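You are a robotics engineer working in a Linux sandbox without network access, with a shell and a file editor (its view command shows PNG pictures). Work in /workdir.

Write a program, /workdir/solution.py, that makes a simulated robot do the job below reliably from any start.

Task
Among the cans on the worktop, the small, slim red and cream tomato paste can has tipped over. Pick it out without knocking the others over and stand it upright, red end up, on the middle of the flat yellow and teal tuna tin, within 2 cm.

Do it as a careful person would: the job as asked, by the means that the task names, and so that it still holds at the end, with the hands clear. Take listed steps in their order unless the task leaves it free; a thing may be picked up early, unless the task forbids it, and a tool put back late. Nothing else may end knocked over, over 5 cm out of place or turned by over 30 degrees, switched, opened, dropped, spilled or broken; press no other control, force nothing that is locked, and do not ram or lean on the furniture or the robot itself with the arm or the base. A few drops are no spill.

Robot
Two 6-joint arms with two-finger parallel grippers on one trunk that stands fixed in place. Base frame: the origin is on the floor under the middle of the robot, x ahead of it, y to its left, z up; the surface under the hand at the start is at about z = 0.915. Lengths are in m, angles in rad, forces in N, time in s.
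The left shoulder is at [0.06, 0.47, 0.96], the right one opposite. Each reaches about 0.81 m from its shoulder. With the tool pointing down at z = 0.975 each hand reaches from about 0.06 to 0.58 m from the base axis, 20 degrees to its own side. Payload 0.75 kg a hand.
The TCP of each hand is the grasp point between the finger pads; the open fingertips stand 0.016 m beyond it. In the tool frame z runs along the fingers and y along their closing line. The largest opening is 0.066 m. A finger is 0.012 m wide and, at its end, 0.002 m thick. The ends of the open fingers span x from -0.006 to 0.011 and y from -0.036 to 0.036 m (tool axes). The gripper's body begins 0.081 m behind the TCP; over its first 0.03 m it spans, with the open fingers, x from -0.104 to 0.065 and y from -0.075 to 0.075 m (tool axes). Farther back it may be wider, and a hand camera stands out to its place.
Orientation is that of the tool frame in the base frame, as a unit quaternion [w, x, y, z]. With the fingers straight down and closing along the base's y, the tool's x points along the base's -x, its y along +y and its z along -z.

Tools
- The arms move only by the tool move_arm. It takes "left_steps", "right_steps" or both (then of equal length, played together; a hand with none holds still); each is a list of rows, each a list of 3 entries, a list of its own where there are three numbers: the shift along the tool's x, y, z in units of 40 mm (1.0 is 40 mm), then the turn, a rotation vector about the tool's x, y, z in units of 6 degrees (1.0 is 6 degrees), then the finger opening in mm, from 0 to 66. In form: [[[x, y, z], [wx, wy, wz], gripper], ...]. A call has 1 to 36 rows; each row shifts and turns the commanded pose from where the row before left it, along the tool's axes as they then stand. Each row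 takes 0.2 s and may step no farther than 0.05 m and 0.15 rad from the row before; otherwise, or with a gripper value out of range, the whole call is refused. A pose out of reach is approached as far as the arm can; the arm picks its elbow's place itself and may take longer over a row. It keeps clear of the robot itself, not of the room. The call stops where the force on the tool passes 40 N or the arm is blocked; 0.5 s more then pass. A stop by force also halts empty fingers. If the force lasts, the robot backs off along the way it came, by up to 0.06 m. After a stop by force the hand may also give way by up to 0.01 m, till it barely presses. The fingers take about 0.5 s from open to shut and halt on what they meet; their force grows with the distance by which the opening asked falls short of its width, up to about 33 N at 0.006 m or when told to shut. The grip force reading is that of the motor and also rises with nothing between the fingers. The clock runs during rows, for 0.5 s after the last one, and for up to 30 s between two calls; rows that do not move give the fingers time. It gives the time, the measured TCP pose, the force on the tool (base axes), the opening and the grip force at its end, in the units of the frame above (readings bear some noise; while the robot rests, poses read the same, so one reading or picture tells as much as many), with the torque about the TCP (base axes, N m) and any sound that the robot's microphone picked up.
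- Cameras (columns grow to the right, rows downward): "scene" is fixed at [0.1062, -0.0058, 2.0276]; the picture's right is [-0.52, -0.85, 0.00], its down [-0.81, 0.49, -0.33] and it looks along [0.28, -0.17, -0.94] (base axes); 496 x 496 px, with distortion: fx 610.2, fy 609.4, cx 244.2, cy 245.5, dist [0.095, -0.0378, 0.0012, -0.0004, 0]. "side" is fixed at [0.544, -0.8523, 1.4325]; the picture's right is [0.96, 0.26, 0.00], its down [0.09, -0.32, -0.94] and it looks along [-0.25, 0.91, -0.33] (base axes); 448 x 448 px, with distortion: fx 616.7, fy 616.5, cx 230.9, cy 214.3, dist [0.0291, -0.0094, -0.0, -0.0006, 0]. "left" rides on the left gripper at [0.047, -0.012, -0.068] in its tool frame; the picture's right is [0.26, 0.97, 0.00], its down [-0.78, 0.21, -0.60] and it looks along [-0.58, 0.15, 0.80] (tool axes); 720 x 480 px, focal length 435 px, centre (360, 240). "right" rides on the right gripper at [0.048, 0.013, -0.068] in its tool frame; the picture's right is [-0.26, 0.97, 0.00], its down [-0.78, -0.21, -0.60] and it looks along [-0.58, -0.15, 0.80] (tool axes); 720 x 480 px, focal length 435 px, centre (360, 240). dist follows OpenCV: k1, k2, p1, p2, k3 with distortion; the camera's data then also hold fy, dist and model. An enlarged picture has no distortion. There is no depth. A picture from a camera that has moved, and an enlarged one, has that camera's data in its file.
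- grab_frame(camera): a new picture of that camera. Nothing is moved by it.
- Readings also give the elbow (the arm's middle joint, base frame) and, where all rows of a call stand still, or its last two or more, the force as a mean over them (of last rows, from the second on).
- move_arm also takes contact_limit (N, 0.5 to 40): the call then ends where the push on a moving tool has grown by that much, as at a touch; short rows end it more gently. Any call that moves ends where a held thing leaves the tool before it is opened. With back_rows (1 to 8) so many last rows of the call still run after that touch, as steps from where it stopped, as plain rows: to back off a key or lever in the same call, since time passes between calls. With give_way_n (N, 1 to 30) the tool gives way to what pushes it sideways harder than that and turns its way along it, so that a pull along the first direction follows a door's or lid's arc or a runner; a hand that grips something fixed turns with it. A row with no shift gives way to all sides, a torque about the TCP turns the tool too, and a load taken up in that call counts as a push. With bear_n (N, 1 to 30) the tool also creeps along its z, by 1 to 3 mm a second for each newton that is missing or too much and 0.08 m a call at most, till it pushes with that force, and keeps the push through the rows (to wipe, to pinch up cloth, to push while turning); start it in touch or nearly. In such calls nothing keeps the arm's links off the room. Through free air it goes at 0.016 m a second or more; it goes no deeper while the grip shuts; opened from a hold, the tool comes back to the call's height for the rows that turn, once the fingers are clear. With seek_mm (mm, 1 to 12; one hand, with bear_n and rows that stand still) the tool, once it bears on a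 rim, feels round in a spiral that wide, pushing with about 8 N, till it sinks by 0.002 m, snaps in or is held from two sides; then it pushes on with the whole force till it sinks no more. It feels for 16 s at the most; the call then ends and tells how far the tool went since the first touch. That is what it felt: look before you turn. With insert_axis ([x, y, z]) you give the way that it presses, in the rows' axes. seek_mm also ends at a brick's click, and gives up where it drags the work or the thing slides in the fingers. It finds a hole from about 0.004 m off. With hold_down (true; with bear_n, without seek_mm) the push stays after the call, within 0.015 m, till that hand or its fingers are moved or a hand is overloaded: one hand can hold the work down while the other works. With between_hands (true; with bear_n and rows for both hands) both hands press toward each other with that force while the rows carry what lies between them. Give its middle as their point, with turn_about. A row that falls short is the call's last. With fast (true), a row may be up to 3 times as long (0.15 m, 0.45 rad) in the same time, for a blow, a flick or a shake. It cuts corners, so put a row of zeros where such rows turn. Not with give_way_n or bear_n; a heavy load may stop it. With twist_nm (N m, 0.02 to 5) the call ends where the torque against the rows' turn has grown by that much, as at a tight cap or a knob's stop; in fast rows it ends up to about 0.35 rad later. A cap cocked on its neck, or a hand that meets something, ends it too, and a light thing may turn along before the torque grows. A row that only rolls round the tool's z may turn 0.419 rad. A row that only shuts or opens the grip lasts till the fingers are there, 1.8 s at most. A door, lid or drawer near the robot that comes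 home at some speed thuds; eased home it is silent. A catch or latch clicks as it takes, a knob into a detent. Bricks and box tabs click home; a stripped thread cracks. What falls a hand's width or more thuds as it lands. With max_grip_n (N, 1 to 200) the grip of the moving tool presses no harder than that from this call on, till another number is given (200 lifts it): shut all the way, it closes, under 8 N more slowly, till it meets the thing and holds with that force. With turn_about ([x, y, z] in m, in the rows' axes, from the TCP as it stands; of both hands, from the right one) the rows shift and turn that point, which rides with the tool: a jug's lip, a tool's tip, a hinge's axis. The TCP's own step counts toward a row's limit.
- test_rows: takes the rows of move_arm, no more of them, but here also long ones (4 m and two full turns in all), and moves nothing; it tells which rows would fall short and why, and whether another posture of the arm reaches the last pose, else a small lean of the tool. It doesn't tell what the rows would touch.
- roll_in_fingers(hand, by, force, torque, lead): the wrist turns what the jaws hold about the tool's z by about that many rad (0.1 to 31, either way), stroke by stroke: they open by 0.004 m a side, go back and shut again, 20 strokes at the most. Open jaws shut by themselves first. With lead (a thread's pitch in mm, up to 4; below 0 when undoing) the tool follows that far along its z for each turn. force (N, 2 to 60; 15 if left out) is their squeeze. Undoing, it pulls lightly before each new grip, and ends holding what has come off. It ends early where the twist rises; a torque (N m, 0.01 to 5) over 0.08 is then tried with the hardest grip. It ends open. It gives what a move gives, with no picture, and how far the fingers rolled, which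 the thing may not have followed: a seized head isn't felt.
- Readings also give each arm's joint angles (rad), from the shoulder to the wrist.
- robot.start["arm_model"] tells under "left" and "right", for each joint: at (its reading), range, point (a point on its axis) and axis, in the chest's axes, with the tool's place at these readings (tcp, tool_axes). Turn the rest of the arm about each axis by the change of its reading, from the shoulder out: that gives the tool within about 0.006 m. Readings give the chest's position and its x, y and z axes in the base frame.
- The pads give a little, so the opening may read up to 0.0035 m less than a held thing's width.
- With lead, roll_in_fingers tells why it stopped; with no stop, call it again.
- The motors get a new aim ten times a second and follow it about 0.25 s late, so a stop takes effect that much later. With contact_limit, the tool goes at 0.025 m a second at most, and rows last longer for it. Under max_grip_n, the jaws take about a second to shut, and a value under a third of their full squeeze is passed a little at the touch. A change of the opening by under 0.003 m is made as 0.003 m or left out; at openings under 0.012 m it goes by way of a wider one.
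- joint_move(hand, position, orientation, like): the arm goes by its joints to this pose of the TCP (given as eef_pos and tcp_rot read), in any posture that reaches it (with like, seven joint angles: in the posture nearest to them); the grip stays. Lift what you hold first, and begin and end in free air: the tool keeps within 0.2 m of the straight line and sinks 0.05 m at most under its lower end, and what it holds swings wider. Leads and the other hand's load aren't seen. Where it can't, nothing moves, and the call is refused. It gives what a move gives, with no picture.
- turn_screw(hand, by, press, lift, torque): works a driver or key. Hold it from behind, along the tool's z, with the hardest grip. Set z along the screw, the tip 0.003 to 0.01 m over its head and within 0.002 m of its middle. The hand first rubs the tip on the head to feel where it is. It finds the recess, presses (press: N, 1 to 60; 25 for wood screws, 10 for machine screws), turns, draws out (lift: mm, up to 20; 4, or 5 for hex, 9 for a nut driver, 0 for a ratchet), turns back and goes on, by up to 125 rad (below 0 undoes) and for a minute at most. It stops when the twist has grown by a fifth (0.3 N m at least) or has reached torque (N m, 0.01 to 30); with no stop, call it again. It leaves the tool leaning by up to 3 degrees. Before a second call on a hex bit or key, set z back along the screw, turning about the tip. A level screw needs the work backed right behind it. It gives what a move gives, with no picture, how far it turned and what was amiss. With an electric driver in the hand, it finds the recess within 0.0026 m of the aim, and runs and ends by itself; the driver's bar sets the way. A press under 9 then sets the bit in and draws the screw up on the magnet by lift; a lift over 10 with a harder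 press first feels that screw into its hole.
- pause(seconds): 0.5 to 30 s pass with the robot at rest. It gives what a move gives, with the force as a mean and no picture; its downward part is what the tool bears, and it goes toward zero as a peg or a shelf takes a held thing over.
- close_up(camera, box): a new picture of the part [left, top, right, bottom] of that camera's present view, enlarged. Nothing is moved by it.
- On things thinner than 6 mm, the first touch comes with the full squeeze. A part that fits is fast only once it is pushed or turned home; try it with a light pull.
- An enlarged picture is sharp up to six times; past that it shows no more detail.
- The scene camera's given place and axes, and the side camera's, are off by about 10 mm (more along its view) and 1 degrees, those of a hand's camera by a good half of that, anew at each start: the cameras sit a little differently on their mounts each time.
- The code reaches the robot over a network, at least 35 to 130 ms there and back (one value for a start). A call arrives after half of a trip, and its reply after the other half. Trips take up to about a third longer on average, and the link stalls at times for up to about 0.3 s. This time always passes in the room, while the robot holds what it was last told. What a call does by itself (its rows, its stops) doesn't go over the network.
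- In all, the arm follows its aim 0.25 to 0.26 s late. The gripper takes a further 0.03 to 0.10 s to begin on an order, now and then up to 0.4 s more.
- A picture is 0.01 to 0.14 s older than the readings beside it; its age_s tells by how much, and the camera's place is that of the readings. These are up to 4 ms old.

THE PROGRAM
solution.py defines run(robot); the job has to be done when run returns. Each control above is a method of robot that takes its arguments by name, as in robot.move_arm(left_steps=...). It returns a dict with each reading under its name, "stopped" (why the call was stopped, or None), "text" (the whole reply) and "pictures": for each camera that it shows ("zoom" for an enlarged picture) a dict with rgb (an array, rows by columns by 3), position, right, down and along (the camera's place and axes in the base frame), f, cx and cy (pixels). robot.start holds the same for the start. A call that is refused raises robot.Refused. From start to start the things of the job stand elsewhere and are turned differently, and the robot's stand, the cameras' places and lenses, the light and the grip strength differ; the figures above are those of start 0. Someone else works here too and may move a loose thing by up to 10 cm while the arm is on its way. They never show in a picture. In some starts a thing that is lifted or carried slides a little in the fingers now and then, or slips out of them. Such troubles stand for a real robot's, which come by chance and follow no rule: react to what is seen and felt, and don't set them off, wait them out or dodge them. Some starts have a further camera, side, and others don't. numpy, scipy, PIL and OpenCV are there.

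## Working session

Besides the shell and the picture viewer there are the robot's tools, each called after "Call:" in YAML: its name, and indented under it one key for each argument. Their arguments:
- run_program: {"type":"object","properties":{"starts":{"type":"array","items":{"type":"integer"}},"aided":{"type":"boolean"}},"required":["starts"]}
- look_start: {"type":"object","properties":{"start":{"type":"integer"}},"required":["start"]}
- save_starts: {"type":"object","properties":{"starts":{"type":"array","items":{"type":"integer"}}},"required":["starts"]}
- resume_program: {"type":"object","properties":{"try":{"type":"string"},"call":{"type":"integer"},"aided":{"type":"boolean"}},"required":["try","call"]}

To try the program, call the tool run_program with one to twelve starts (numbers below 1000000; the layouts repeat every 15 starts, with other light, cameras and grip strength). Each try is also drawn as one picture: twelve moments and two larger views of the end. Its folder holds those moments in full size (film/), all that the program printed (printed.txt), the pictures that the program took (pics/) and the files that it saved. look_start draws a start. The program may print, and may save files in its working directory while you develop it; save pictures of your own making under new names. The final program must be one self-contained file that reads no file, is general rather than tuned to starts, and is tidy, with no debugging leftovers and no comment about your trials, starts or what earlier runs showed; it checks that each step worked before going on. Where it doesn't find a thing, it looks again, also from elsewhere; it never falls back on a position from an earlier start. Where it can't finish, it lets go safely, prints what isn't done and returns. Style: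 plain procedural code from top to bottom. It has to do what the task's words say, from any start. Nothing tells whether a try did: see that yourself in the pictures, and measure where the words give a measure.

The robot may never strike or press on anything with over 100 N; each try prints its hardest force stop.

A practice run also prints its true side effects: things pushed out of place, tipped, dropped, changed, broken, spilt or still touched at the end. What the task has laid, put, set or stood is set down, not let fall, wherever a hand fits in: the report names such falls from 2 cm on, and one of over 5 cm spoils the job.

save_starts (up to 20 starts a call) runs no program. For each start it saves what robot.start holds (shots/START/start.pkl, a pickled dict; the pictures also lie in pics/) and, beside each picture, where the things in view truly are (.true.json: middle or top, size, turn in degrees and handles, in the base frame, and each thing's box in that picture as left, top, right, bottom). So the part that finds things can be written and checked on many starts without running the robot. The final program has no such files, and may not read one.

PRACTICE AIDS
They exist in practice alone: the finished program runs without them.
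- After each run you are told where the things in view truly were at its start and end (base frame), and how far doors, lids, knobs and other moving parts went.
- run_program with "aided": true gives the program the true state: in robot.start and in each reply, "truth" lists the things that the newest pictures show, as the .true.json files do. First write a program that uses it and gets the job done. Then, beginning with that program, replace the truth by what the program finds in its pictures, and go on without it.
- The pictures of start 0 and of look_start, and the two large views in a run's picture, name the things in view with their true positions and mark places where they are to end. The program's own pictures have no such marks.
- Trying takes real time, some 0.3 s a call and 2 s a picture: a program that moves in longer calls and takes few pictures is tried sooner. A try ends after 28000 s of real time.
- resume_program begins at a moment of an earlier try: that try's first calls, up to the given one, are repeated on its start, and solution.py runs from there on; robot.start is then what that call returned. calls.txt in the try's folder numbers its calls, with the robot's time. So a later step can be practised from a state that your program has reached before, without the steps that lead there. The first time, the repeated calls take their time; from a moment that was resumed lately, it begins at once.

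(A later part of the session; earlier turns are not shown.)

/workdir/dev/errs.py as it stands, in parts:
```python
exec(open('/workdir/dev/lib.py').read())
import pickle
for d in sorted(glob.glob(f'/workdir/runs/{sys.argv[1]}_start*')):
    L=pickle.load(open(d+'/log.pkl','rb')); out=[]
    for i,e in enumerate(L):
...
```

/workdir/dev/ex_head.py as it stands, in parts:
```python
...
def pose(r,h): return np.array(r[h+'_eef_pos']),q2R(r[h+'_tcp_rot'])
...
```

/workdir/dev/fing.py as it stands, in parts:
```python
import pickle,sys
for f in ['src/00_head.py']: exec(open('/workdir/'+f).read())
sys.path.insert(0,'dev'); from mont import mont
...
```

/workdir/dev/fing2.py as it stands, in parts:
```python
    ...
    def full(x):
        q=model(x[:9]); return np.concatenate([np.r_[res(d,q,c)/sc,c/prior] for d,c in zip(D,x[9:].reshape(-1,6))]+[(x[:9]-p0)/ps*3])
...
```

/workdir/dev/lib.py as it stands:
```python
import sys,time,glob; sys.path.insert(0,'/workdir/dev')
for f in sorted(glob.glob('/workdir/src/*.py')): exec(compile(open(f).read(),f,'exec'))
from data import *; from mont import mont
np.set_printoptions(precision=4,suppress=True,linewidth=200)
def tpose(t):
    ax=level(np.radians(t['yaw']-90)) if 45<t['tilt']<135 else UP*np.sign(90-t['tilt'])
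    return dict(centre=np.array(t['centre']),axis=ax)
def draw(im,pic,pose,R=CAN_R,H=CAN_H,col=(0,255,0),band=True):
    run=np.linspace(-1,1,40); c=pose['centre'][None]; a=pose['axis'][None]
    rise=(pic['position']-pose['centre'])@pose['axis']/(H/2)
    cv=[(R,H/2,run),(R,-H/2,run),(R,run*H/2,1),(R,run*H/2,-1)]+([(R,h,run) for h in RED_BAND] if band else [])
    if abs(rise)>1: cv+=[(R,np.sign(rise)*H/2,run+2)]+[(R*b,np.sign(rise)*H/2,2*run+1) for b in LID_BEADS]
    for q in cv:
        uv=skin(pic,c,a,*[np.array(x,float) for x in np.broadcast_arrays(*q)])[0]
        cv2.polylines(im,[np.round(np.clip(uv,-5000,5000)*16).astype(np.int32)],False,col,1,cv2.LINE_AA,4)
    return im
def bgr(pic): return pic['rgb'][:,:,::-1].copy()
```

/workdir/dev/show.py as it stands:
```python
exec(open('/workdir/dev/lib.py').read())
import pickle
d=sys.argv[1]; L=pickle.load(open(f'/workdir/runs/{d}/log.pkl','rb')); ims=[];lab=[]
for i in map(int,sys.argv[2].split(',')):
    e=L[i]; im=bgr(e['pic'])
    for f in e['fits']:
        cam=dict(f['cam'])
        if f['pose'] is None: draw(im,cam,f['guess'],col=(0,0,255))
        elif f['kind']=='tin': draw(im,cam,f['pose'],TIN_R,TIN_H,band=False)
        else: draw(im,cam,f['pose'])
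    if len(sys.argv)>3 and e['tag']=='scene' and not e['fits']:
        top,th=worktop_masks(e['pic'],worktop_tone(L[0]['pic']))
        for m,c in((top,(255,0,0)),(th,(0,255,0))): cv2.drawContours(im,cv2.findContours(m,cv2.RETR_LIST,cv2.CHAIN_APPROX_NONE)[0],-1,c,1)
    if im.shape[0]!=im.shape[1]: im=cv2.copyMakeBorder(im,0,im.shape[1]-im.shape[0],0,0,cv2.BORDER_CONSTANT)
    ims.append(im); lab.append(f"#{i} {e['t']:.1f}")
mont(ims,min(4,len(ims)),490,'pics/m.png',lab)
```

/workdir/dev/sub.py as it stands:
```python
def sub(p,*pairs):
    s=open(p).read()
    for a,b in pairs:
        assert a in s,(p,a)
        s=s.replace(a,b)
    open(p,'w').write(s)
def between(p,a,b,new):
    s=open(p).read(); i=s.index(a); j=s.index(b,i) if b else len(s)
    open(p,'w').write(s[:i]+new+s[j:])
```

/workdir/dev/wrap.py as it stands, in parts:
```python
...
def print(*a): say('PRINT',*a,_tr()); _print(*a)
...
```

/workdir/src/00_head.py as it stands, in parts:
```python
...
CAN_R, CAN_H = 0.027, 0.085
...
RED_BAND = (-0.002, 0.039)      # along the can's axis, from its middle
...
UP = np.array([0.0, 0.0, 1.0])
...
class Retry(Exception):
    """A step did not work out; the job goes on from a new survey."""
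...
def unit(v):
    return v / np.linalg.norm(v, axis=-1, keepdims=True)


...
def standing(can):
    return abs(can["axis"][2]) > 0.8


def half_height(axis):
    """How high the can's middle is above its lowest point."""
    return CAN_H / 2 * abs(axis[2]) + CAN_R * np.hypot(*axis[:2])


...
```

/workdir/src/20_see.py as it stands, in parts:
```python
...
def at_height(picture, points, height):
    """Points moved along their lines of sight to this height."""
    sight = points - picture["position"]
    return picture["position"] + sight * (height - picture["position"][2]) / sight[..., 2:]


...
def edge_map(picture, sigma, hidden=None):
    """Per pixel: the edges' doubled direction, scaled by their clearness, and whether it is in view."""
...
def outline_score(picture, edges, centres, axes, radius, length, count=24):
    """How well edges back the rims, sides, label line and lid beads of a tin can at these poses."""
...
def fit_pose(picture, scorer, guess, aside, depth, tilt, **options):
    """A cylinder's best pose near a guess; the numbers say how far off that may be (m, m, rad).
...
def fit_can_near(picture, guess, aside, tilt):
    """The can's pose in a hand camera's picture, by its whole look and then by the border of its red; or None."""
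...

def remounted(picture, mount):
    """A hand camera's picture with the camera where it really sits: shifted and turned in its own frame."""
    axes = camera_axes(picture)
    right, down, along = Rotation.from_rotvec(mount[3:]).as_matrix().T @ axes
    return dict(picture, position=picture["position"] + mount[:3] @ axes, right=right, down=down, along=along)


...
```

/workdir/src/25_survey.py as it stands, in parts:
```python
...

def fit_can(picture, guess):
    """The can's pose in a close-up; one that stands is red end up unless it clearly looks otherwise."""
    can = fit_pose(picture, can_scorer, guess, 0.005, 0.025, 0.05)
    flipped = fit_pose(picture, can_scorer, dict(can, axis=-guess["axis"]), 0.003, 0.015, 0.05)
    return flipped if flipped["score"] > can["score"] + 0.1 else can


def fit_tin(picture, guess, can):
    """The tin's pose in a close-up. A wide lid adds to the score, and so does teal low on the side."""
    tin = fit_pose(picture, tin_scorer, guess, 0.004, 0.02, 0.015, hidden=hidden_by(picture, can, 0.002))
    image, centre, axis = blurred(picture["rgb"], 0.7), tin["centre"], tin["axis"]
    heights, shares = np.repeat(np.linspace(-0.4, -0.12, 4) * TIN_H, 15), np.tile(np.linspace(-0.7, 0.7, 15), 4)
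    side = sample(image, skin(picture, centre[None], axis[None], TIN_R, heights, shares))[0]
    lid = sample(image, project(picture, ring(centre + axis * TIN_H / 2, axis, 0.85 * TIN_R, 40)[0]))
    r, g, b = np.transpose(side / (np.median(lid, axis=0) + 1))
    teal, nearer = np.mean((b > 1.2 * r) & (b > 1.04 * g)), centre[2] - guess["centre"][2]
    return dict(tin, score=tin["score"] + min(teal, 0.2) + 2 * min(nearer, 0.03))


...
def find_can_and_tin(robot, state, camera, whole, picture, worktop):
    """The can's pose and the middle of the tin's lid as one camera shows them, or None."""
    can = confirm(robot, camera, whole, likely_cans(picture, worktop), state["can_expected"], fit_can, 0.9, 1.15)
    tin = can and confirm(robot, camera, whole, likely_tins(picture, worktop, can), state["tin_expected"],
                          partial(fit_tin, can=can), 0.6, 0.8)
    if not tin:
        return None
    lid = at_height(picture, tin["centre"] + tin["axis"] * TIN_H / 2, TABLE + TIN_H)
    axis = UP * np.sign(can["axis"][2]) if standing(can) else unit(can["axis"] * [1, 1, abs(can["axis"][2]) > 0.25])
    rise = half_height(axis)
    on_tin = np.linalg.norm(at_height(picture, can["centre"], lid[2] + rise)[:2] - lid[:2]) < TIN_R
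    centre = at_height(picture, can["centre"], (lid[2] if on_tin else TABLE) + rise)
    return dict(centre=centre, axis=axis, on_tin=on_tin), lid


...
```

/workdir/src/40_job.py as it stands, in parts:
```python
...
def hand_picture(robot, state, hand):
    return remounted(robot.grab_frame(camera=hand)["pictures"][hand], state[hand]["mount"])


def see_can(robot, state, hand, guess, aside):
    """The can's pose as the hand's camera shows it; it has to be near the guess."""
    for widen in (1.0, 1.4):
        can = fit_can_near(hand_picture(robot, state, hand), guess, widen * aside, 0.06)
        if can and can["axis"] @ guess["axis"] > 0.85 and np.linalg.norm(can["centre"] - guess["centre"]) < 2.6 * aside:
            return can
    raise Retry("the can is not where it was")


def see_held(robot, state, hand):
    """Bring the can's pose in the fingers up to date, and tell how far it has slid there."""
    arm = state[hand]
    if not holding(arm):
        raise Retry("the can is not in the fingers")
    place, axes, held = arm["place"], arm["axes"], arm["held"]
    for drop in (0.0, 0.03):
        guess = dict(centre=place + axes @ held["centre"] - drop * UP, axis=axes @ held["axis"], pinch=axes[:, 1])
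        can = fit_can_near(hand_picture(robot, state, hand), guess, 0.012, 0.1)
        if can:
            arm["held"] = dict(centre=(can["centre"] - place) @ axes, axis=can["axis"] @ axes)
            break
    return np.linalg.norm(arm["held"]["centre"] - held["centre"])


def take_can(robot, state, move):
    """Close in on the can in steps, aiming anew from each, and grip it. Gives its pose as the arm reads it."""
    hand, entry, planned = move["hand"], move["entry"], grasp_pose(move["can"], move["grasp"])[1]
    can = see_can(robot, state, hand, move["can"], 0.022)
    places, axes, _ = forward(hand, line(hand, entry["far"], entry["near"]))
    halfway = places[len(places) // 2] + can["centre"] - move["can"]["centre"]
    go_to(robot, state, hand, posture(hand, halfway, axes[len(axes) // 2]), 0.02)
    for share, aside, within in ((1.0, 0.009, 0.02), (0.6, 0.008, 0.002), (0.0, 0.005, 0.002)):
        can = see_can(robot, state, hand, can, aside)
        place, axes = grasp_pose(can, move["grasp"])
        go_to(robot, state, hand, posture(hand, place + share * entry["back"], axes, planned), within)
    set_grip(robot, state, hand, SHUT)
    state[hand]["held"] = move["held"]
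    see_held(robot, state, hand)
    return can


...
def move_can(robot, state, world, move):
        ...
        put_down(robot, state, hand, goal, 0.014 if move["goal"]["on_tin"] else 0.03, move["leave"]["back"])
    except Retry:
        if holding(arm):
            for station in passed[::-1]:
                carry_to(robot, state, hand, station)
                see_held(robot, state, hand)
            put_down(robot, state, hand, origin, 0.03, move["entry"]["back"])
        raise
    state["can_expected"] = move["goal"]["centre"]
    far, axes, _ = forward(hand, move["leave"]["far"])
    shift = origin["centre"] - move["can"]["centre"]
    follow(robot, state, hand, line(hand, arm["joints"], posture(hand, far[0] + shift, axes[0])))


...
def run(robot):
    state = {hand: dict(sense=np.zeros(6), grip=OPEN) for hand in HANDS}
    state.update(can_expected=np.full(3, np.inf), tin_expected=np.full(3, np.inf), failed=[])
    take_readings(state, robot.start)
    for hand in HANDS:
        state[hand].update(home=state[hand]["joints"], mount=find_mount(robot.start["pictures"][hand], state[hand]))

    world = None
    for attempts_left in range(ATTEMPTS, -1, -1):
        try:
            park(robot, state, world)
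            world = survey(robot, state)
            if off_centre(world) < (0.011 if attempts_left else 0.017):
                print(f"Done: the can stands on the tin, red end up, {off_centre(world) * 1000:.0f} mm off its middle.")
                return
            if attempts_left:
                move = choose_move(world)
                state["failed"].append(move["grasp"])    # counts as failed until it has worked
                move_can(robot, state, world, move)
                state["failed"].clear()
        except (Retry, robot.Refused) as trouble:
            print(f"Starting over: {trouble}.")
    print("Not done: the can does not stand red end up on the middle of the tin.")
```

```bash
cd /workdir && cat > dev/t_mirror.py <<'EOF'
exec(open('/workdir/dev/lib.py').read())
import pickle,glob
rows=[]
for d in sorted(glob.glob('/workdir/runs/01[1235]_start*')):
    try: L=pickle.load(open(d+'/log.pkl','rb'))
    except Exception: continue
    for i,e in enumerate(L):
        for f in e['fits']:
            if f['kind']!='near' or f['pose'] is None: continue
            pic=dict(f['cam'],rgb=e['pic']['rgb']); p=f['pose']
            if np.linalg.norm(p['centre']-pic['position'])<0.19: continue
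            c=np.array([p['centre'],p['centre']+p['axis']*sum(RED_BAND)]); a=np.array([p['axis'],-p['axis']])
            s=outline_score(pic,edge_map(pic,2.0),c,a,CAN_R,CAN_H)
            rows.append((d.split('/')[-1],i,s[0],s[1],'pinch' in f['guess'],p['axis'][2],np.linalg.norm(p['centre']-pic['position']),f.get('args',[0])[0]))
rows.sort(key=lambda r:r[2]-r[3])
for r in rows[:25]: print(r[0],r[1],'%.2f %.2f  diff %.2f'%(r[2],r[3],r[2]-r[3]),'held' if r[4] else '    ','az %.2f dist %.2f aside %.3f'%r[5:])
print(len(rows), np.round([r[2]-r[3] for r in rows[25:]],2))
EOF
python3 dev/t_mirror.py; sed -n 20,50p runs/015_start4/out.txt | cut -c1-170; grep -n -B6 -A3 "not where" runs/015_start7/out.txt runs/015_start11/out.txt | cut -c1-200 | sed 's/runs.015_//'
```

```text
015_start6 50 0.38 0.74  diff -0.36      az -0.99 dist 0.24 aside 0.031
015_start6 71 0.38 0.66  diff -0.28      az -1.00 dist 0.23 aside 0.022
015_start6 38 0.23 0.51  diff -0.27      az -1.00 dist 0.26 aside 0.022
015_start12 68 0.36 0.62  diff -0.25      az -1.00 dist 0.22 aside 0.022
015_start12 146 0.41 0.61  diff -0.20      az -1.00 dist 0.21 aside 0.022
015_start12 154 0.55 0.73  diff -0.18      az -1.00 dist 0.22 aside 0.022
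015_start12 75 0.43 0.61  diff -0.18      az -0.99 dist 0.23 aside 0.022
015_start12 170 0.54 0.72  diff -0.17      az -1.00 dist 0.22 aside 0.022
015_start12 130 0.47 0.62  diff -0.14      az -0.99 dist 0.22 aside 0.022
015_start12 92 0.57 0.69  diff -0.12      az -1.00 dist 0.22 aside 0.022
015_start4 31 0.59 0.50  diff 0.09      az 1.00 dist 0.25 aside 0.009
015_start4 45 0.60 0.45  diff 0.15      az 1.00 dist 0.21 aside 0.022
015_start11 26 0.53 0.37  diff 0.16      az 1.00 dist 0.19 aside 0.009
015_start12 30 0.75 0.58  diff 0.17      az -1.00 dist 0.20 aside 0.022
012_start0 23 0.62 0.45  diff 0.18      az 1.00 dist 0.19 aside 0.009
013_start0 36 0.58 0.39  diff 0.19      az 1.00 dist 0.20 aside 0.009
015_start11 25 0.63 0.39  diff 0.25      az 1.00 dist 0.22 aside 0.022
015_start10 17 0.64 0.29  diff 0.35      az 0.02 dist 0.23 aside 0.022
012_start3 19 0.77 0.41  diff 0.35      az 0.11 dist 0.22 aside 0.022
011_start2 25 0.70 0.35  diff 0.35      az 1.00 dist 0.24 aside 0.000
013_start0 22 0.72 0.36  diff 0.36      az -0.05 dist 0.20 aside 0.022
015_start12 194 0.71 0.35  diff 0.37      az 1.00 dist 0.21 aside 0.022
015_start14 23 0.68 0.31  diff 0.37      az 1.00 dist 0.19 aside 0.009
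012_start0 22 0.64 0.27  diff 0.37      az 1.00 dist 0.22 aside 0.022
015_start7 9 0.66 0.29  diff 0.37      az 0.04 dist 0.21 aside 0.022
73 [0.37 0.37 0.37 0.37 0.38 0.39 0.39 0.39 0.4  0.4  0.4  0.4  0.4  0.4  0.41 0.41 0.41 0.41 0.42 0.42 0.42 0.42 0.42 0.43 0.44 0.44 0.44 0.45 0.46 0.46 0.47 0.47 0.47 0.47 0.48 0.48 0.48 0.48 0.49
 0.49 0.5  0.51 0.51 0.51 0.53 0.54 0.55 0.81]
  35.5 #17 near 2.15 [0.4575 0.0076 0.9844] [0.01 0.   1.  ] d [ 0 -1  0]
  35.5 held slid 1 [11. -0. -0.] 30 w 0.0511
  43.7 lower True [ -0.7  -2.3 -21.5] z [9, 4, 0, -3, -8, -12, -16, -20, -21, -21, -21, -22] fz [6, 5, 5, 4, 5, 4, 6, 9, 10, 4] sense [ 1  1  1 -1 -1  1] [ 1  1  1 -1 -1 
  53.5 #19 can 1.11 [0.4695 0.0237 0.9783] [-0.04 -0.02  1.  ] d [-2  0 21]
  53.5 #20 can 0.50 [0.4623 0.0557 0.9206] [-0.73 -0.68 -0.04] d [ -2   4 -21]
  53.5 #21 can 0.50 [0.4656 0.0083 0.9601] [0.41 0.91 0.03] d [ 2  0 18]
  53.5 #22 can 0.61 [ 0.5859 -0.1233  1.0129] [-0.15  0.06  0.99] d [-14  13  55]
  53.5 #23 can 0.58 [ 0.4645 -0.0969  0.9971] [-0.04 -0.    1.  ] d [-3  7 40]
  53.5 #24 can 0.19 [0.4091 0.088  0.9739] [-0.04  0.01  1.  ] d [ 1  0 16]
  53.5 #25 can 0.33 [ 0.6233 -0.2443  0.9717] [0.04 0.01 1.  ] d [-5  0 14]
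  53.5 #26 can 0.71 [0.4504 0.2742 0.9882] [-0.11 -0.12  0.99] d [ 6  2 31]
  53.5 #27 can 0.47 [0.6339 0.0062 0.9709] [-0.1  -0.    0.99] d [-2  2 13]
  53.5 #28 tin 1.04 [ 0.4821 -0.1137  0.9411] [-0.   -0.01  1.  ] d [ 2 -2  6]
  53.5 SURVEY [0.4727 0.0222 0.9575] [0. 0. 1.] tin [ 0.4831 -0.1152  0.955 ] off inf TRUE [0.453, 0.003, 0.957] tilt 0 tin [0.46, -0.133, 0.935]
  53.5 MOVE right lean 45 from 15 to 15 goal [ 0.4831 -0.1152  0.9975] lift [-0.0273 -0.0073  0.068 ] 0.5s
  66.7 #30 near 2.29 [0.4462 0.015  0.9563] [-0.03 -0.06  1.  ] d [-27  -7  -1]
  69.0 #31 near 1.97 [ 0.5291 -0.0022  0.9509] [-0.03 -0.05  1.  ] d [ 83 -17  -5]
  69.0 #32 near NONE
  69.0 PRINT Starting over: the can is not where it was. TRUE [0.531, -0.009, 0.957] tilt 0 tin [0.46, -0.133, 0.935]
  75.3 #34 can 1.26 [0.5468 0.0131 0.9816] [-0.03 -0.01  1.  ] d [-5  1 24]
  75.3 #35 can 0.60 [ 0.587  -0.1244  1.0078] [-0.15  0.06  0.99] d [-13  12  50]
  75.3 #36 can 0.58 [ 0.4655 -0.0975  0.9931] [-0.04 -0.01  1.  ] d [-2  2 36]
  75.3 #37 can 0.33 [ 0.6236 -0.2443  0.9713] [0.05 0.01 1.  ] d [-4  0 14]
  75.3 #38 can 0.64 [0.4481 0.2767 0.9773] [-0.03 -0.13  0.99] d [ 4  5 20]
  75.3 #39 can 0.43 [ 0.6013 -0.3633  0.9853] [-0.02  0.07  1.  ] d [-3  9 28]
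  75.3 #40 can 0.67 [0.5773 0.1287 1.0361] [-0.08 -0.01  1.  ] d [-23 -11  79]
  75.3 #41 can 0.63 [ 0.5527 -0.0045  0.9357] [0.26 0.97 0.01] d [ 1 -1 -6]
  75.3 #42 can 0.49 [0.5492 0.0398 0.9143] [-0.8  -0.59 -0.09] d [  5   4 -28]
  75.3 #43 tin 1.06 [ 0.482  -0.1136  0.9416] [ 0.   -0.01  1.  ] d [ 2 -2  7]
  75.3 SURVEY [0.5522 0.0112 0.9575] [0. 0. 1.] tin [ 0.4831 -0.1152  0.955 ] off inf TRUE [0.531, -0.009, 0.957] tilt 0 tin [0.46, -0.133, 0.935]
  75.3 MOVE right lean 35 from 9 to 9 goal [ 0.4831 -0.1152  0.9975] lift [-0.0808 -0.0133  0.068 ] 0.0s
start7/out.txt-36-  87.7 #30 tin 0.97 [ 0.333  -0.161   0.9383] [-0.01 -0.01  1.  ] d [ 1 -1  3]
start7/out.txt-37-  87.7 SURVEY [ 0.3648 -0.0294  0.9575] [0. 0. 1.] tin [ 0.3336 -0.1613  0.955 ] off inf TRUE [0.366, -0.03, 0.957] tilt 0 tin [0.336, -0.16, 0.935]
start7/out.txt-38-  87.7 MOVE right lean 45 from 20 to 20 goal [ 0.3336 -0.1613  0.9975] lift [-0.0265 -0.0098  0.068 ] 0.1s
start7/out.txt-39-  94.7 #32 near 2.62 [ 0.3609 -0.0215  0.9613] [-0.06 -0.03  1.  ] d [-4  8  4]
start7/out.txt-40-  97.0 #33 near 2.11 [ 0.3135 -0.014   0.958 ] [-0.02 -0.02  1.  ] d [-47   7  -3]
start7/out.txt-41-  97.0 #34 near NONE
start7/out.txt:42:  97.0 PRINT Starting over: the can is not where it was. TRUE [0.288, -0.017, 0.957] tilt 0 tin [0.336, -0.16, 0.935]
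start7/out.txt-43- 103.1 #36 can 1.64 [ 0.2832 -0.0173  0.97  ] [-0.02 -0.    1.  ] d [-1 -1 13]
start7/out.txt-44- 103.1 #37 tin 0.97 [ 0.3325 -0.161   0.9405] [-0.01 -0.01  1.  ] d [ 0 -1  6]
start7/out.txt-45- 103.1 SURVEY [ 0.286  -0.0164  0.9575] [0. 0. 1.] tin [ 0.3338 -0.1615  0.955 ] off inf TRUE [0.288, -0.017, 0.957] tilt 0 tin [0.336, -0.16, 0.935]
--
start11/out.txt-47- 100.0 #40 can 1.17 [ 0.2884 -0.0955  1.0141] [ 0.21 -0.1  -0.97] d [-4  1 57]
start11/out.txt-48- 100.0 #41 tin 1.01 [ 0.2851 -0.0896  0.9338] [-0.01 -0.01  1.  ] d [ 1 -2 -1]
start11/out.txt-49- 100.0 SURVEY [ 0.2927 -0.0974  0.9975] [-0. -0. -1.] tin [ 0.2847 -0.0895  0.955 ] off inf TRUE [0.276, -0.082, 0.997] tilt 0 tin [0.277, -0.079, 0.935]
start11/out.txt-50- 100.0 MOVE right lean 20 from 23 to v0 goal [ 0.35  -0.25   0.942] lift [-0.0346 -0.0147  0.028 ] 0.1s
start11/out.txt-51- 106.5 #43 near NONE
start11/out.txt-52- 106.5 #44 near NONE
start11/out.txt:53: 106.5 PRINT Starting over: the can is not where it was. TRUE [0.276, -0.082, 0.997] tilt 0 tin [0.277, -0.079, 0.935]
start11/out.txt-54- 111.8 #46 can 1.05 [ 0.2794 -0.0905  1.0175] [-0.02 -0.    1.  ] d [-13   5  60]
start11/out.txt-55- 111.8 #47 can 0.81 [ 0.2715 -0.1023  0.9468] [ 0.98 -0.    0.18] d [4 2 5]
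start11/out.txt-56- 111.8 #48 can 0.60 [ 0.2968 -0.0852  0.92  ] [-0.52  0.84 -0.16] d [  1   3 -22]
```

```bash
cd /workdir && cat dev/sub.py; sed -n 8,36p runs/015_start7/out.txt | cut -c1-220
```

```text
def sub(p,*pairs):
    s=open(p).read()
    for a,b in pairs:
        assert a in s,(p,a)
        s=s.replace(a,b)
    open(p,'w').write(s)
def between(p,a,b,new):
    s=open(p).read(); i=s.index(a); j=s.index(b,i) if b else len(s)
    open(p,'w').write(s[:i]+new+s[j:])
   0.0 SURVEY [0.4291 0.0564 0.942 ] [-1.   -0.01  0.  ] tin [ 0.3336 -0.1615  0.955 ] off inf TRUE [0.43, 0.056, 0.942] tilt 90 tin [0.336, -0.16, 0.935]
   0.0 MOVE left lean 32 from v0 to -23 goal [ 0.375  -0.025   0.9575] lift [-0.0212 -0.0001  0.0545] 0.1s
  11.2 #9 near 1.97 [0.4286 0.0675 0.9334] [-1.    0.07  0.04] d [ 0 11 -9]
  14.0 #10 near 1.96 [0.4306 0.0661 0.9338] [-1.    0.07  0.04] d [ 2 -1  0]
  16.3 #11 near 2.01 [0.4328 0.0643 0.9354] [-1.    0.06  0.03] d [ 2 -2  2]
  19.4 #12 near 2.10 [0.4339 0.0635 0.9368] [-1.    0.06  0.03] d [ 1 -1  1]
  23.1 #13 near 2.39 [0.4365 0.0654 0.9353] [-1.    0.05  0.04] d [ 2  1 -1]
  23.1 held slid 2 [10. -1.  3.] 33 w 0.0512
  26.7 STOP stopped in row 6 (left hand): the held thing left the tool; the commanded pose is now the measured one
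  26.7 PRINT Starting over: the left arm was stopped: stopped in row 6 (left hand): the held thing left the tool; the commanded pose is now the measured one. TRUE [0.418, 0.053, 0.942] tilt 90 tin [0.336, -0.16, 0.935]
  35.2 #16 can 1.47 [0.4135 0.0526 0.9531] [-1.    0.01  0.01] d [-2 -3 11]
  35.2 #17 tin 0.97 [ 0.3324 -0.161   0.9405] [-0.02 -0.01  1.  ] d [ 0 -1  5]
  35.2 SURVEY [0.4173 0.0542 0.942 ] [-1.    0.01  0.  ] tin [ 0.3336 -0.1615  0.955 ] off inf TRUE [0.418, 0.053, 0.942] tilt 90 tin [0.336, -0.16, 0.935]
  35.2 MOVE left lean 32 from v0 to -23 goal [ 0.375  -0.025   0.9575] lift [-0.0212  0.0003  0.0545] 0.1s
  44.4 #19 near 2.01 [0.4176 0.0657 0.934 ] [-1.    0.1   0.03] d [ 0 11 -8]
  47.0 #20 near 2.04 [0.4188 0.064  0.9344] [-0.99  0.09  0.05] d [ 1 -2  0]
  49.6 #21 near 2.07 [0.4212 0.0627 0.9357] [-1.    0.08  0.03] d [ 2 -1  1]
  52.5 #22 near 2.11 [0.4221 0.0616 0.9372] [-1.    0.07  0.03] d [ 1 -1  2]
  56.0 #23 near 2.44 [0.4252 0.062  0.9359] [-1.    0.07  0.03] d [ 2  0 -1]
  56.0 held slid 2 [10. -1.  3.] 33 w 0.0516
  59.0 #25 near 2.40 [0.3976 0.0621 0.982 ] [-1.    0.07  0.04] d [0 0 0]
  59.0 held slid 1 [ 9. -1.  3.] 32 w 0.0516
  63.9 #26 near 2.49 [0.3942 0.0322 0.9945] [-0.58 -0.76  0.29] d [ 1 -1  0]
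  63.9 held slid 1 [ 9. -0.  4.] 32 w 0.0516
  68.5 #27 near 2.41 [ 0.3801 -0.0176  0.9813] [ 0.01 -0.    1.  ] d [ 0 -1  0]
  68.5 held slid 1 [ 9. -1.  4.] 31 w 0.0516
  77.8 lower True [ -0.3  -2.5 -23.4] z [9, 4, 0, -4, -8, -11, -15, -19, -23, -23, -23, -23] fz [4, 3, 5, 4, 5, 4, 5, 6, 9, 3] sense [ 1  1  1 -1 -1  1] [ 1  1  1 -1 -1  1]
  87.7 #29 can 1.67 [ 0.3596 -0.0304  0.9752] [-0.02  0.    1.  ] d [-4 -2 18]
  87.7 #30 tin 0.97 [ 0.333  -0.161   0.9383] [-0.01 -0.01  1.  ] d [ 1 -1  3]
```

View /workdir/runs/015_start7/film.png

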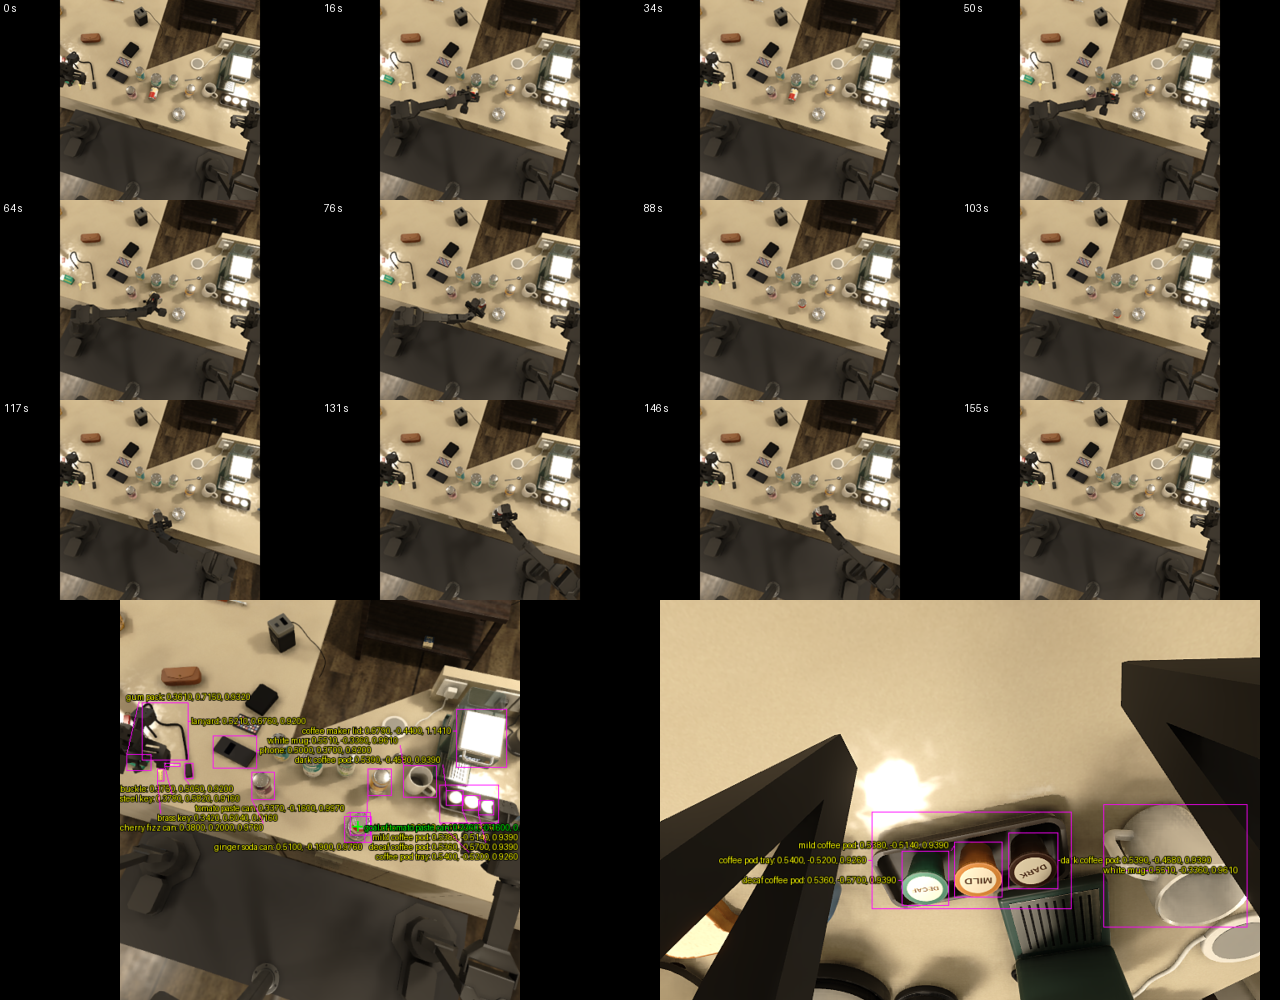

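```bash
cd /workdir && cp -r src src_bak2 && python3 - <<'EOF'
exec(open('dev/sub.py').read())
sub('src/00_head.py',('''def half_height(axis):''','''def mirrored(can):
    """The pose that has the red band in the same place, but the cream end on its other side."""
    return dict(can, centre=can["centre"] + sum(RED_BAND) * can["axis"], axis=-can["axis"])


def half_height(axis):'''))
between('src/25_survey.py','def fit_can(picture, guess):','def fit_tin(','''def fit_can(picture, guess):
    """The can's pose in a close-up, whichever way round fits better."""
    other, tilt = (dict(guess, axis=-guess["axis"]), 0.012) if standing(guess) else (mirrored(guess), 0.05)
    return max((fit_pose(picture, can_scorer, pose, 0.005, 0.025, tilt) for pose in (guess, other)),
               key=lambda pose: pose["score"])


''')
sub('src/25_survey.py',('''    axis = UP * np.sign(can["axis"][2]) if standing(can) else unit(can["axis"] * [1, 1, abs(can["axis"][2]) > 0.25])
''','''    axis = state["red_end"] if standing(can) else unit(can["axis"] * [1, 1, abs(can["axis"][2]) > 0.25])
'''),('''    """The can's pose and the middle of the tin's lid as one camera shows them, or None."""
''','''    """The can's pose and the middle of the tin's lid as one camera shows them, or None.

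    Little of a standing can's label shows from above, so the hand cameras' word on its red end holds.
    """
'''))
between('src/40_job.py','def see_can(','def see_held(','''def see_can(robot, state, hand, guess, aside, whole=False):
    """The can's pose as the hand's camera shows it near a guess; with all of it in view, which way round too."""
    for widen in (1.0, 1.4):
        picture = hand_picture(robot, state, hand)
        can = fit_can_near(picture, guess, widen * aside, 0.06)
        if can and whole and wrong_way_round(picture, can, guess):
            state["red_end"] = -guess["axis"] if standing(guess) else UP
            raise Retry("the can is the other way round")
        if can and can["axis"] @ guess["axis"] > 0.85 and np.linalg.norm(can["centre"] - guess["centre"]) < 2.6 * aside:
            return can
    raise Retry("the can is not where it was")


''')
sub('src/40_job.py',('''    can = see_can(robot, state, hand, move["can"], 0.022)
''','''    can = see_can(robot, state, hand, move["can"], 0.022, whole=True)
'''),('''    state.update(can_expected=np.full(3, np.inf), tin_expected=np.full(3, np.inf), failed=[])
''','''    state.update(can_expected=np.full(3, np.inf), tin_expected=np.full(3, np.inf), red_end=UP, failed=[])
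'''),('''    state["can_expected"] = move["goal"]["centre"]
''','''    state.update(can_expected=move["goal"]["centre"], red_end=UP)
'''))
sub('src/20_see.py',('''def remounted(picture, mount):''','''def wrong_way_round(picture, can, guess):
    """Whether the mirrored pose both matches the outline better and is nearer to where the can should be."""
    poses = (can, mirrored(can))
    centres, axes = (np.array([pose[part] for pose in poses]) for part in ("centre", "axis"))
    looks = outline_score(picture, edge_map(picture, 2.0), centres, axes, CAN_R, CAN_H)
    misses = np.abs(centres[:, 2] - guess["centre"][2])
    return looks[1] > looks[0] + 0.08 and (misses[1] < misses[0] or not standing(can))


def remounted(picture, mount):'''))
EOF
cat > dev/t_scan.py <<'EOF'
# refit all logged survey close-ups of the true can with the present fit_can
exec(open('/workdir/dev/lib.py').read())
import pickle,glob
for d in sorted(glob.glob('/workdir/runs/'+sys.argv[1]+'_start*')):
    try: L=pickle.load(open(d+'/log.pkl','rb'))
    except Exception: continue
    W=[(i,e['world']) for i,e in enumerate(L) if 'world' in e]
    for i,e in enumerate(L):
        for f in e['fits']:
            if f['kind']!='can' or f['pose']['score']<0.8: continue
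            w=[w for j,w in W if j>=i]
            if not w: continue
            w=w[0]; t=e['truth']['tomato paste can']; tt=e['truth']['tuna can']
            pic=dict(f['cam'],rgb=e['pic']['rgb']); p=fit_can(pic,f['guess'])
            shift=(w['tin']-np.array(tt['centre']))[:2]
            err=lambda p:((at_height(pic,p['centre'],t['centre'][2])[:2]-shift-t['centre'][:2])*1000).round()
            print(d.split('/')[-1],i,'old %.2f'%f['pose']['score'],f['pose']['axis'].round(2),err(f['pose']),' new %.2f'%p['score'],p['axis'].round(2),err(p),'z %.3f'%t['centre'][2])
EOF
python3 dev/t_scan.py 015
```

```text
015_start10 1 old 1.35 [-0.99  0.02  0.13] [ 1. -0.]  new 1.35 [-0.99  0.02  0.13] [ 1. -0.] z 0.942
015_start10 2 old 1.37 [-0.99  0.    0.15] [ 1. -0.]  new 1.35 [-0.99  0.01  0.14] [ 1. -0.] z 0.942
015_start10 3 old 0.80 [ 0.12 -0.02  0.99] [84.  7.]  new 0.66 [0.01 0.   1.  ] [89.  6.] z 0.942
015_start10 27 old 1.10 [0.03 0.01 1.  ] [2. 1.]  new 1.09 [0.02 0.01 1.  ] [2. 1.] z 0.957
015_start10 49 old 1.07 [0.03 0.01 1.  ] [-0.  1.]  new 1.06 [0.03 0.01 1.  ] [-0.  1.] z 0.997
015_start10 50 old 0.81 [-1.    0.01  0.02] [-100.  574.]  new 0.82 [ 1.   -0.01 -0.03] [-135.  575.] z 0.997
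015_start10 52 old 0.80 [ 0.12 -0.02  0.99] [145. 257.]  new 0.66 [0.01 0.   1.  ] [149. 256.] z 0.997
015_start11 1 old 1.55 [-1.   -0.01  0.  ] [3. 3.]  new 1.55 [-1.   -0.01  0.  ] [3. 3.] z 0.942
015_start11 14 old 1.09 [-0.03  0.01  1.  ] [2. 3.]  new 1.09 [-0.02  0.01  1.  ] [2. 3.] z 0.957
015_start11 40 old 1.17 [ 0.21 -0.1  -0.97] [ 9. -5.]  new 1.05 [-0.01 -0.01  1.  ] [ 1. -0.] z 0.997
015_start11 46 old 1.05 [-0.02 -0.    1.  ] [ 1. -1.]  new 1.05 [-0.01 -0.    1.  ] [ 1. -1.] z 0.997
015_start11 47 old 0.81 [ 0.98 -0.    0.18] [-23.  -5.]  new 0.81 [ 0.98 -0.    0.18] [-23.  -5.] z 0.997
015_start12 1 old 1.40 [-1.   -0.01  0.06] [-1.  2.]  new 1.40 [-1.   -0.01  0.06] [-1.  2.] z 0.942
015_start12 19 old 1.13 [-0.14 -0.05 -0.99] [-6.  0.]  new 1.05 [0.   0.01 1.  ] [-0.  1.] z 0.957
015_start12 43 old 1.07 [0.01 0.   1.  ] [-1.  2.]  new 1.07 [0. 0. 1.] [-0.  2.] z 0.957
015_start12 65 old 1.29 [-0.16 -0.2  -0.97] [ -8. -10.]  new 1.13 [-0.    0.02  1.  ] [-1. -2.] z 0.997
015_start12 72 old 1.29 [-0.16 -0.2  -0.97] [ -8. -10.]  new 1.13 [-0.    0.02  1.  ] [-1. -2.] z 0.997
015_start12 89 old 1.29 [-0.14 -0.21 -0.97] [ -7. -11.]  new 1.05 [0. 0. 1.] [-1. -1.] z 0.997
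015_start12 105 old 1.06 [0.01 0.   1.  ] [-1. -2.]  new 1.06 [0.01 0.   1.  ] [-1. -2.] z 0.997
015_start12 127 old 1.25 [-0.15 -0.19 -0.97] [ -8. -10.]  new 1.07 [-0.01  0.01  1.  ] [-1. -1.] z 0.997
015_start12 143 old 1.26 [-0.14 -0.2  -0.97] [ -7. -10.]  new 1.05 [-0.01  0.01  1.  ] [-0. -2.] z 0.997
015_start12 151 old 1.27 [-0.15 -0.2  -0.97] [ -7. -10.]  new 1.04 [-0.01  0.01  1.  ] [-1. -1.] z 0.997
015_start12 167 old 1.28 [-0.14 -0.2  -0.97] [ -6. -10.]  new 1.05 [0.   0.01 1.  ] [ 0. -1.] z 0.997
015_start12 183 old 1.05 [-0.01  0.01  1.  ] [-0. -1.]  new 1.05 [-0.01  0.01  1.  ] [-1. -1.] z 0.997
015_start12 205 old 1.06 [-0.    0.01  1.  ] [-1. -2.]  new 1.06 [-0.  0.  1.] [-1. -2.] z 0.997
015_start13 1 old 1.47 [-1.   -0.01  0.  ] [-3. -1.]  new 1.47 [-1.   -0.01  0.  ] [-3. -1.] z 0.942
015_start13 19 old 1.62 [-0.03  0.01  1.  ] [-2. -0.]  new 1.62 [-0.02  0.01  1.  ] [-2. -0.] z 0.957
015_start13 33 old 1.37 [-0.02  0.02  1.  ] [ 4. -1.]  new 1.37 [-0.02  0.02  1.  ] [ 4. -0.] z 0.997
015_start14 1 old 1.51 [-1.   -0.02 -0.01] [-4. -5.]  new 1.51 [-1.   -0.02 -0.01] [-4. -5.] z 0.942
015_start14 19 old 1.40 [-0.04 -0.03  1.  ] [-2. -4.]  new 1.38 [-0.03 -0.02  1.  ] [-2. -4.] z 0.957
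015_start14 33 old 1.19 [-0.04 -0.01  1.  ] [ 4. 16.]  new 1.19 [-0.03 -0.01  1.  ] [ 4. 16.] z 0.997
015_start14 41 old 1.19 [-0.04 -0.01  1.  ] [ 4. 16.]  new 1.18 [-0.03 -0.01  1.  ] [ 4. 16.] z 0.997
015_start14 50 old 1.65 [0.02 0.02 1.  ] [-0. -0.]  new 1.65 [0.01 0.01 1.  ] [-0. -0.] z 0.997
015_start4 1 old 1.53 [-0.99 -0.01 -0.13] [-1.  3.]  new 1.53 [-0.99 -0.01 -0.13] [-1.  3.] z 0.942
015_start4 19 old 1.11 [-0.04 -0.02  1.  ] [-3.  1.]  new 1.09 [-0.02  0.    1.  ] [-3.  1.] z 0.957
015_start4 34 old 1.26 [-0.03 -0.01  1.  ] [-2.  2.]  new 1.25 [-0.02 -0.01  1.  ] [-2.  2.] z 0.957
015_start4 56 old 1.25 [-0.02 -0.01  1.  ] [-2. -1.]  new 1.24 [-0.02 -0.    1.  ] [-2. -1.] z 0.997
015_start6 1 old 1.69 [-1.    0.01  0.02] [-1. -5.]  new 1.69 [-1.    0.01  0.02] [-1. -5.] z 0.942
015_start6 19 old 1.26 [-0.09 -0.01 -1.  ] [-4. -3.]  new 0.96 [ 0.02 -0.01  1.  ] [-2. -3.] z 0.957
015_start6 30 old 1.26 [-0.09 -0.01 -1.  ] [-4. -3.]  new 0.96 [ 0.02 -0.01  1.  ] [-2. -3.] z 0.957
015_start6 41 old 1.26 [-0.09 -0.01 -1.  ] [-3. -3.]  new 0.96 [ 0.02 -0.01  1.  ] [-2. -3.] z 0.957
015_start6 52 old 1.26 [-0.09 -0.01 -1.  ] [-4. -3.]  new 0.96 [ 0.02 -0.01  1.  ] [-2. -3.] z 0.957
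015_start6 63 old 1.26 [-0.09 -0.01 -1.  ] [-4. -3.]  new 0.96 [ 0.02 -0.01  1.  ] [-2. -3.] z 0.957
015_start6 82 old 1.29 [0.03 0.01 1.  ] [-3. -2.]  new 1.29 [0.03 0.01 1.  ] [-3. -2.] z 0.957
015_start6 86 old 0.80 [-0.02 -0.04  1.  ] [169. 380.]  new 0.79 [ 0.01  0.04 -1.  ] [169. 380.] z 0.957
015_start6 109 old 1.22 [0.02 0.01 1.  ] [-2. -3.]  new 1.22 [0.01 0.   1.  ] [-2. -3.] z 0.997
015_start7 1 old 1.47 [-1.   -0.01  0.01] [2. 2.]  new 1.47 [-1.   -0.01  0.01] [2. 2.] z 0.942
015_start7 16 old 1.47 [-1.    0.01  0.01] [2. 3.]  new 1.47 [-1.    0.01  0.01] [2. 3.] z 0.942
015_start7 29 old 1.67 [-0.02  0.    1.  ] [1. 2.]  new 1.67 [-0.02  0.    1.  ] [1. 2.] z 0.957
015_start7 36 old 1.64 [-0.02 -0.    1.  ] [0. 2.]  new 1.64 [-0.01 -0.    1.  ] [0. 2.] z 0.957
015_start7 50 old 1.52 [-0.03  0.01  1.  ] [2. 0.]  new 1.52 [-0.02  0.01  1.  ] [2. 0.] z 0.997
015_start8 1 old 1.47 [-1.   -0.01 -0.  ] [1. 1.]  new 1.47 [-1.   -0.01 -0.  ] [1. 1.] z 0.942
015_start8 19 old 1.66 [-0.03 -0.01  1.  ] [1. 2.]  new 1.66 [-0.03 -0.    1.  ] [1. 2.] z 0.957
015_start8 33 old 1.48 [-0.03  0.    1.  ] [1. 2.]  new 1.48 [-0.03  0.    1.  ] [1. 2.] z 0.997
```

```bash
cd /workdir && sed -n 18,70p runs/015_start14/out.txt | cut -c1-200
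```

```text
  32.1 #16 near 2.58 [ 0.3958 -0.0161  1.0054] [-0.59 -0.79  0.2 ] d [ 1 -1 -1]
  32.1 held slid 2 [ 1. -2. 10.] 32 w 0.0513
  36.8 #17 near 2.42 [ 0.3817 -0.1025  0.9815] [-0.02 -0.    1.  ] d [0 0 1]
  36.8 held slid 1 [ 1. -3.  9.] 33 w 0.0513
  46.7 lower True [  2.3  -1.8 -25.1] z [27, 0, 0, -3, -8, -12, -15, -19, -23, -25, -25, -25, -25] fz [-3, 5, 3, 4, 5, 4, 4, 7, 7, 10, 3] sense [-1  1 -1  1  1 -1] [-1  1  1 -1 -1  1]
  57.5 #19 can 1.40 [ 0.4032 -0.0678  0.9545] [-0.04 -0.03  1.  ] d [-1  0 -3]
  57.5 #20 tin 0.89 [ 0.4295 -0.2185  0.9202] [0.01 0.01 1.  ] d [  1  -3 -15]
  57.5 SURVEY [ 0.4027 -0.068   0.9575] [0. 0. 1.] tin [ 0.4269 -0.2174  0.955 ] off inf TRUE [0.386, -0.09, 0.957] tilt 0 tin [0.408, -0.243, 0.935]
  57.5 MOVE right lean 45 from 15 to 15 goal [ 0.4269 -0.2174  0.9975] lift [-0.0274 -0.0071  0.068 ] 0.1s
  64.0 #22 near 2.29 [ 0.3886 -0.0836  0.9635] [-0.09  0.02  1.  ] d [-14 -16   6]
  66.4 #23 near 2.34 [ 0.387  -0.082   0.9624] [-0.09  0.02  1.  ] d [-2  2 -1]
  68.8 #24 near 2.32 [ 0.3859 -0.081   0.96  ] [-0.05  0.03  1.  ] d [-1  1 -2]
  70.8 #25 near 2.28 [ 0.3853 -0.0817  0.9595] [-0.05  0.03  1.  ] d [-1 -1 -1]
  74.2 #26 near 2.31 [ 0.3847 -0.0825  0.9591] [-0.06  0.04  1.  ] d [-1 -2  0]
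  74.2 held slid 2 [ 9. -1.  2.] 46 w 0.052
  77.0 #28 near 2.24 [ 0.3557 -0.0888  1.02  ] [-0.04  0.05  1.  ] d [-1  0  0]
  77.0 held slid 1 [10. -1.  2.] 45 w 0.0519
  79.7 #29 near 2.26 [ 0.3805 -0.1514  1.0298] [-0.04  0.02  1.  ] d [0 0 0]
  79.7 held slid 0 [10. -1.  2.] 45 w 0.0519
  82.4 #30 near 2.34 [ 0.4113 -0.2315  1.0278] [-0.06  0.02  1.  ] d [1 0 0]
  82.4 held slid 1 [ 9. -1.  2.] 46 w 0.0519
  92.8 lower True [  0.4   2.6 -25.9] z [5, 3, 0, -3, -7, -10, -14, -18, -22, -25, -25, -26, -26] fz [2, 6, 6, 6, 6, 6, 7, 7, 11, 14, 0] sense [ 1  1  1  1  1 -1] [ 1  1  1 -1 -1  1]
 100.2 #33 can 1.19 [ 0.4279 -0.2112  0.9867] [-0.04 -0.01  1.  ] d [-4  1 29]
 100.2 #34 tin 0.73 [ 0.4354 -0.222   0.8899] [-0.03  0.02  1.  ] d [  7  -2 -45]
 100.2 #35 tin 0.48 [ 0.7733 -0.1647  0.9563] [-0.01 -0.    1.  ] d [-11  -1  21]
 100.2 #36 tin 0.41 [ 0.5842 -0.2915  0.9191] [0. 0. 1.] d [  4  -3 -16]
 100.2 #37 tin 0.57 [0.5759 0.1124 0.8589] [-0.01  0.01  1.  ] d [ 24  20 -76]
 100.2 #38 tin 0.46 [ 0.5368 -0.4176  0.9521] [-0.01 -0.01  1.  ] d [-3 -2 17]
 100.2 #39 tin 0.27 [0.4064 0.2523 0.8774] [-0.  0.  1.] d [ 14  20 -58]
 100.2 #41 can 1.19 [ 0.428  -0.2113  0.986 ] [-0.04 -0.01  1.  ] d [-4  1 28]
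 100.2 #42 tin 0.70 [ 0.4356 -0.2219  0.8917] [-0.02  0.    1.  ] d [  8  -2 -43]
 100.2 #43 tin 0.49 [ 0.7728 -0.1646  0.9572] [-0.02 -0.    1.  ] d [-11  -1  22]
 100.2 #44 tin 0.41 [ 0.5837 -0.2911  0.9207] [0.   0.01 1.  ] d [  4  -3 -14]
 100.2 #45 tin 0.57 [0.576  0.1125 0.8586] [-0.01  0.01  1.  ] d [ 24  20 -76]
 100.2 #46 tin 0.47 [ 0.5366 -0.4169  0.9541] [ 0.   -0.01  1.  ] d [-3 -1 19]
 100.2 #47 tin 0.31 [0.4054 0.2455 0.8943] [0.02 0.01 1.  ] d [ 13  13 -41]
 100.2 #50 can 1.65 [ 0.4306 -0.2237  0.9916] [0.02 0.02 1.  ] d [-17  -4  34]
 100.2 #51 tin 1.02 [ 0.4127 -0.2368  0.9407] [-0.  0.  1.] d [-11  -5   6]
 100.2 SURVEY [ 0.421  -0.2266  0.9975] [0. 0. 1.] tin [ 0.4212 -0.2341  0.955 ] off 0.007546383341680302 TRUE [0.409, -0.235, 0.997] tilt 0 tin [0.408, -0.243, 0.935]
 100.2 PRINT Done: the can stands on the tin, red end up, 8 mm off its middle. TRUE [0.409, -0.235, 0.997] tilt 0 tin [0.408, -0.243, 0.935]
```

```bash
cd /workdir && python3 dev/show.py 015_start14 20,33,34,51
```

```text
(no output)
```

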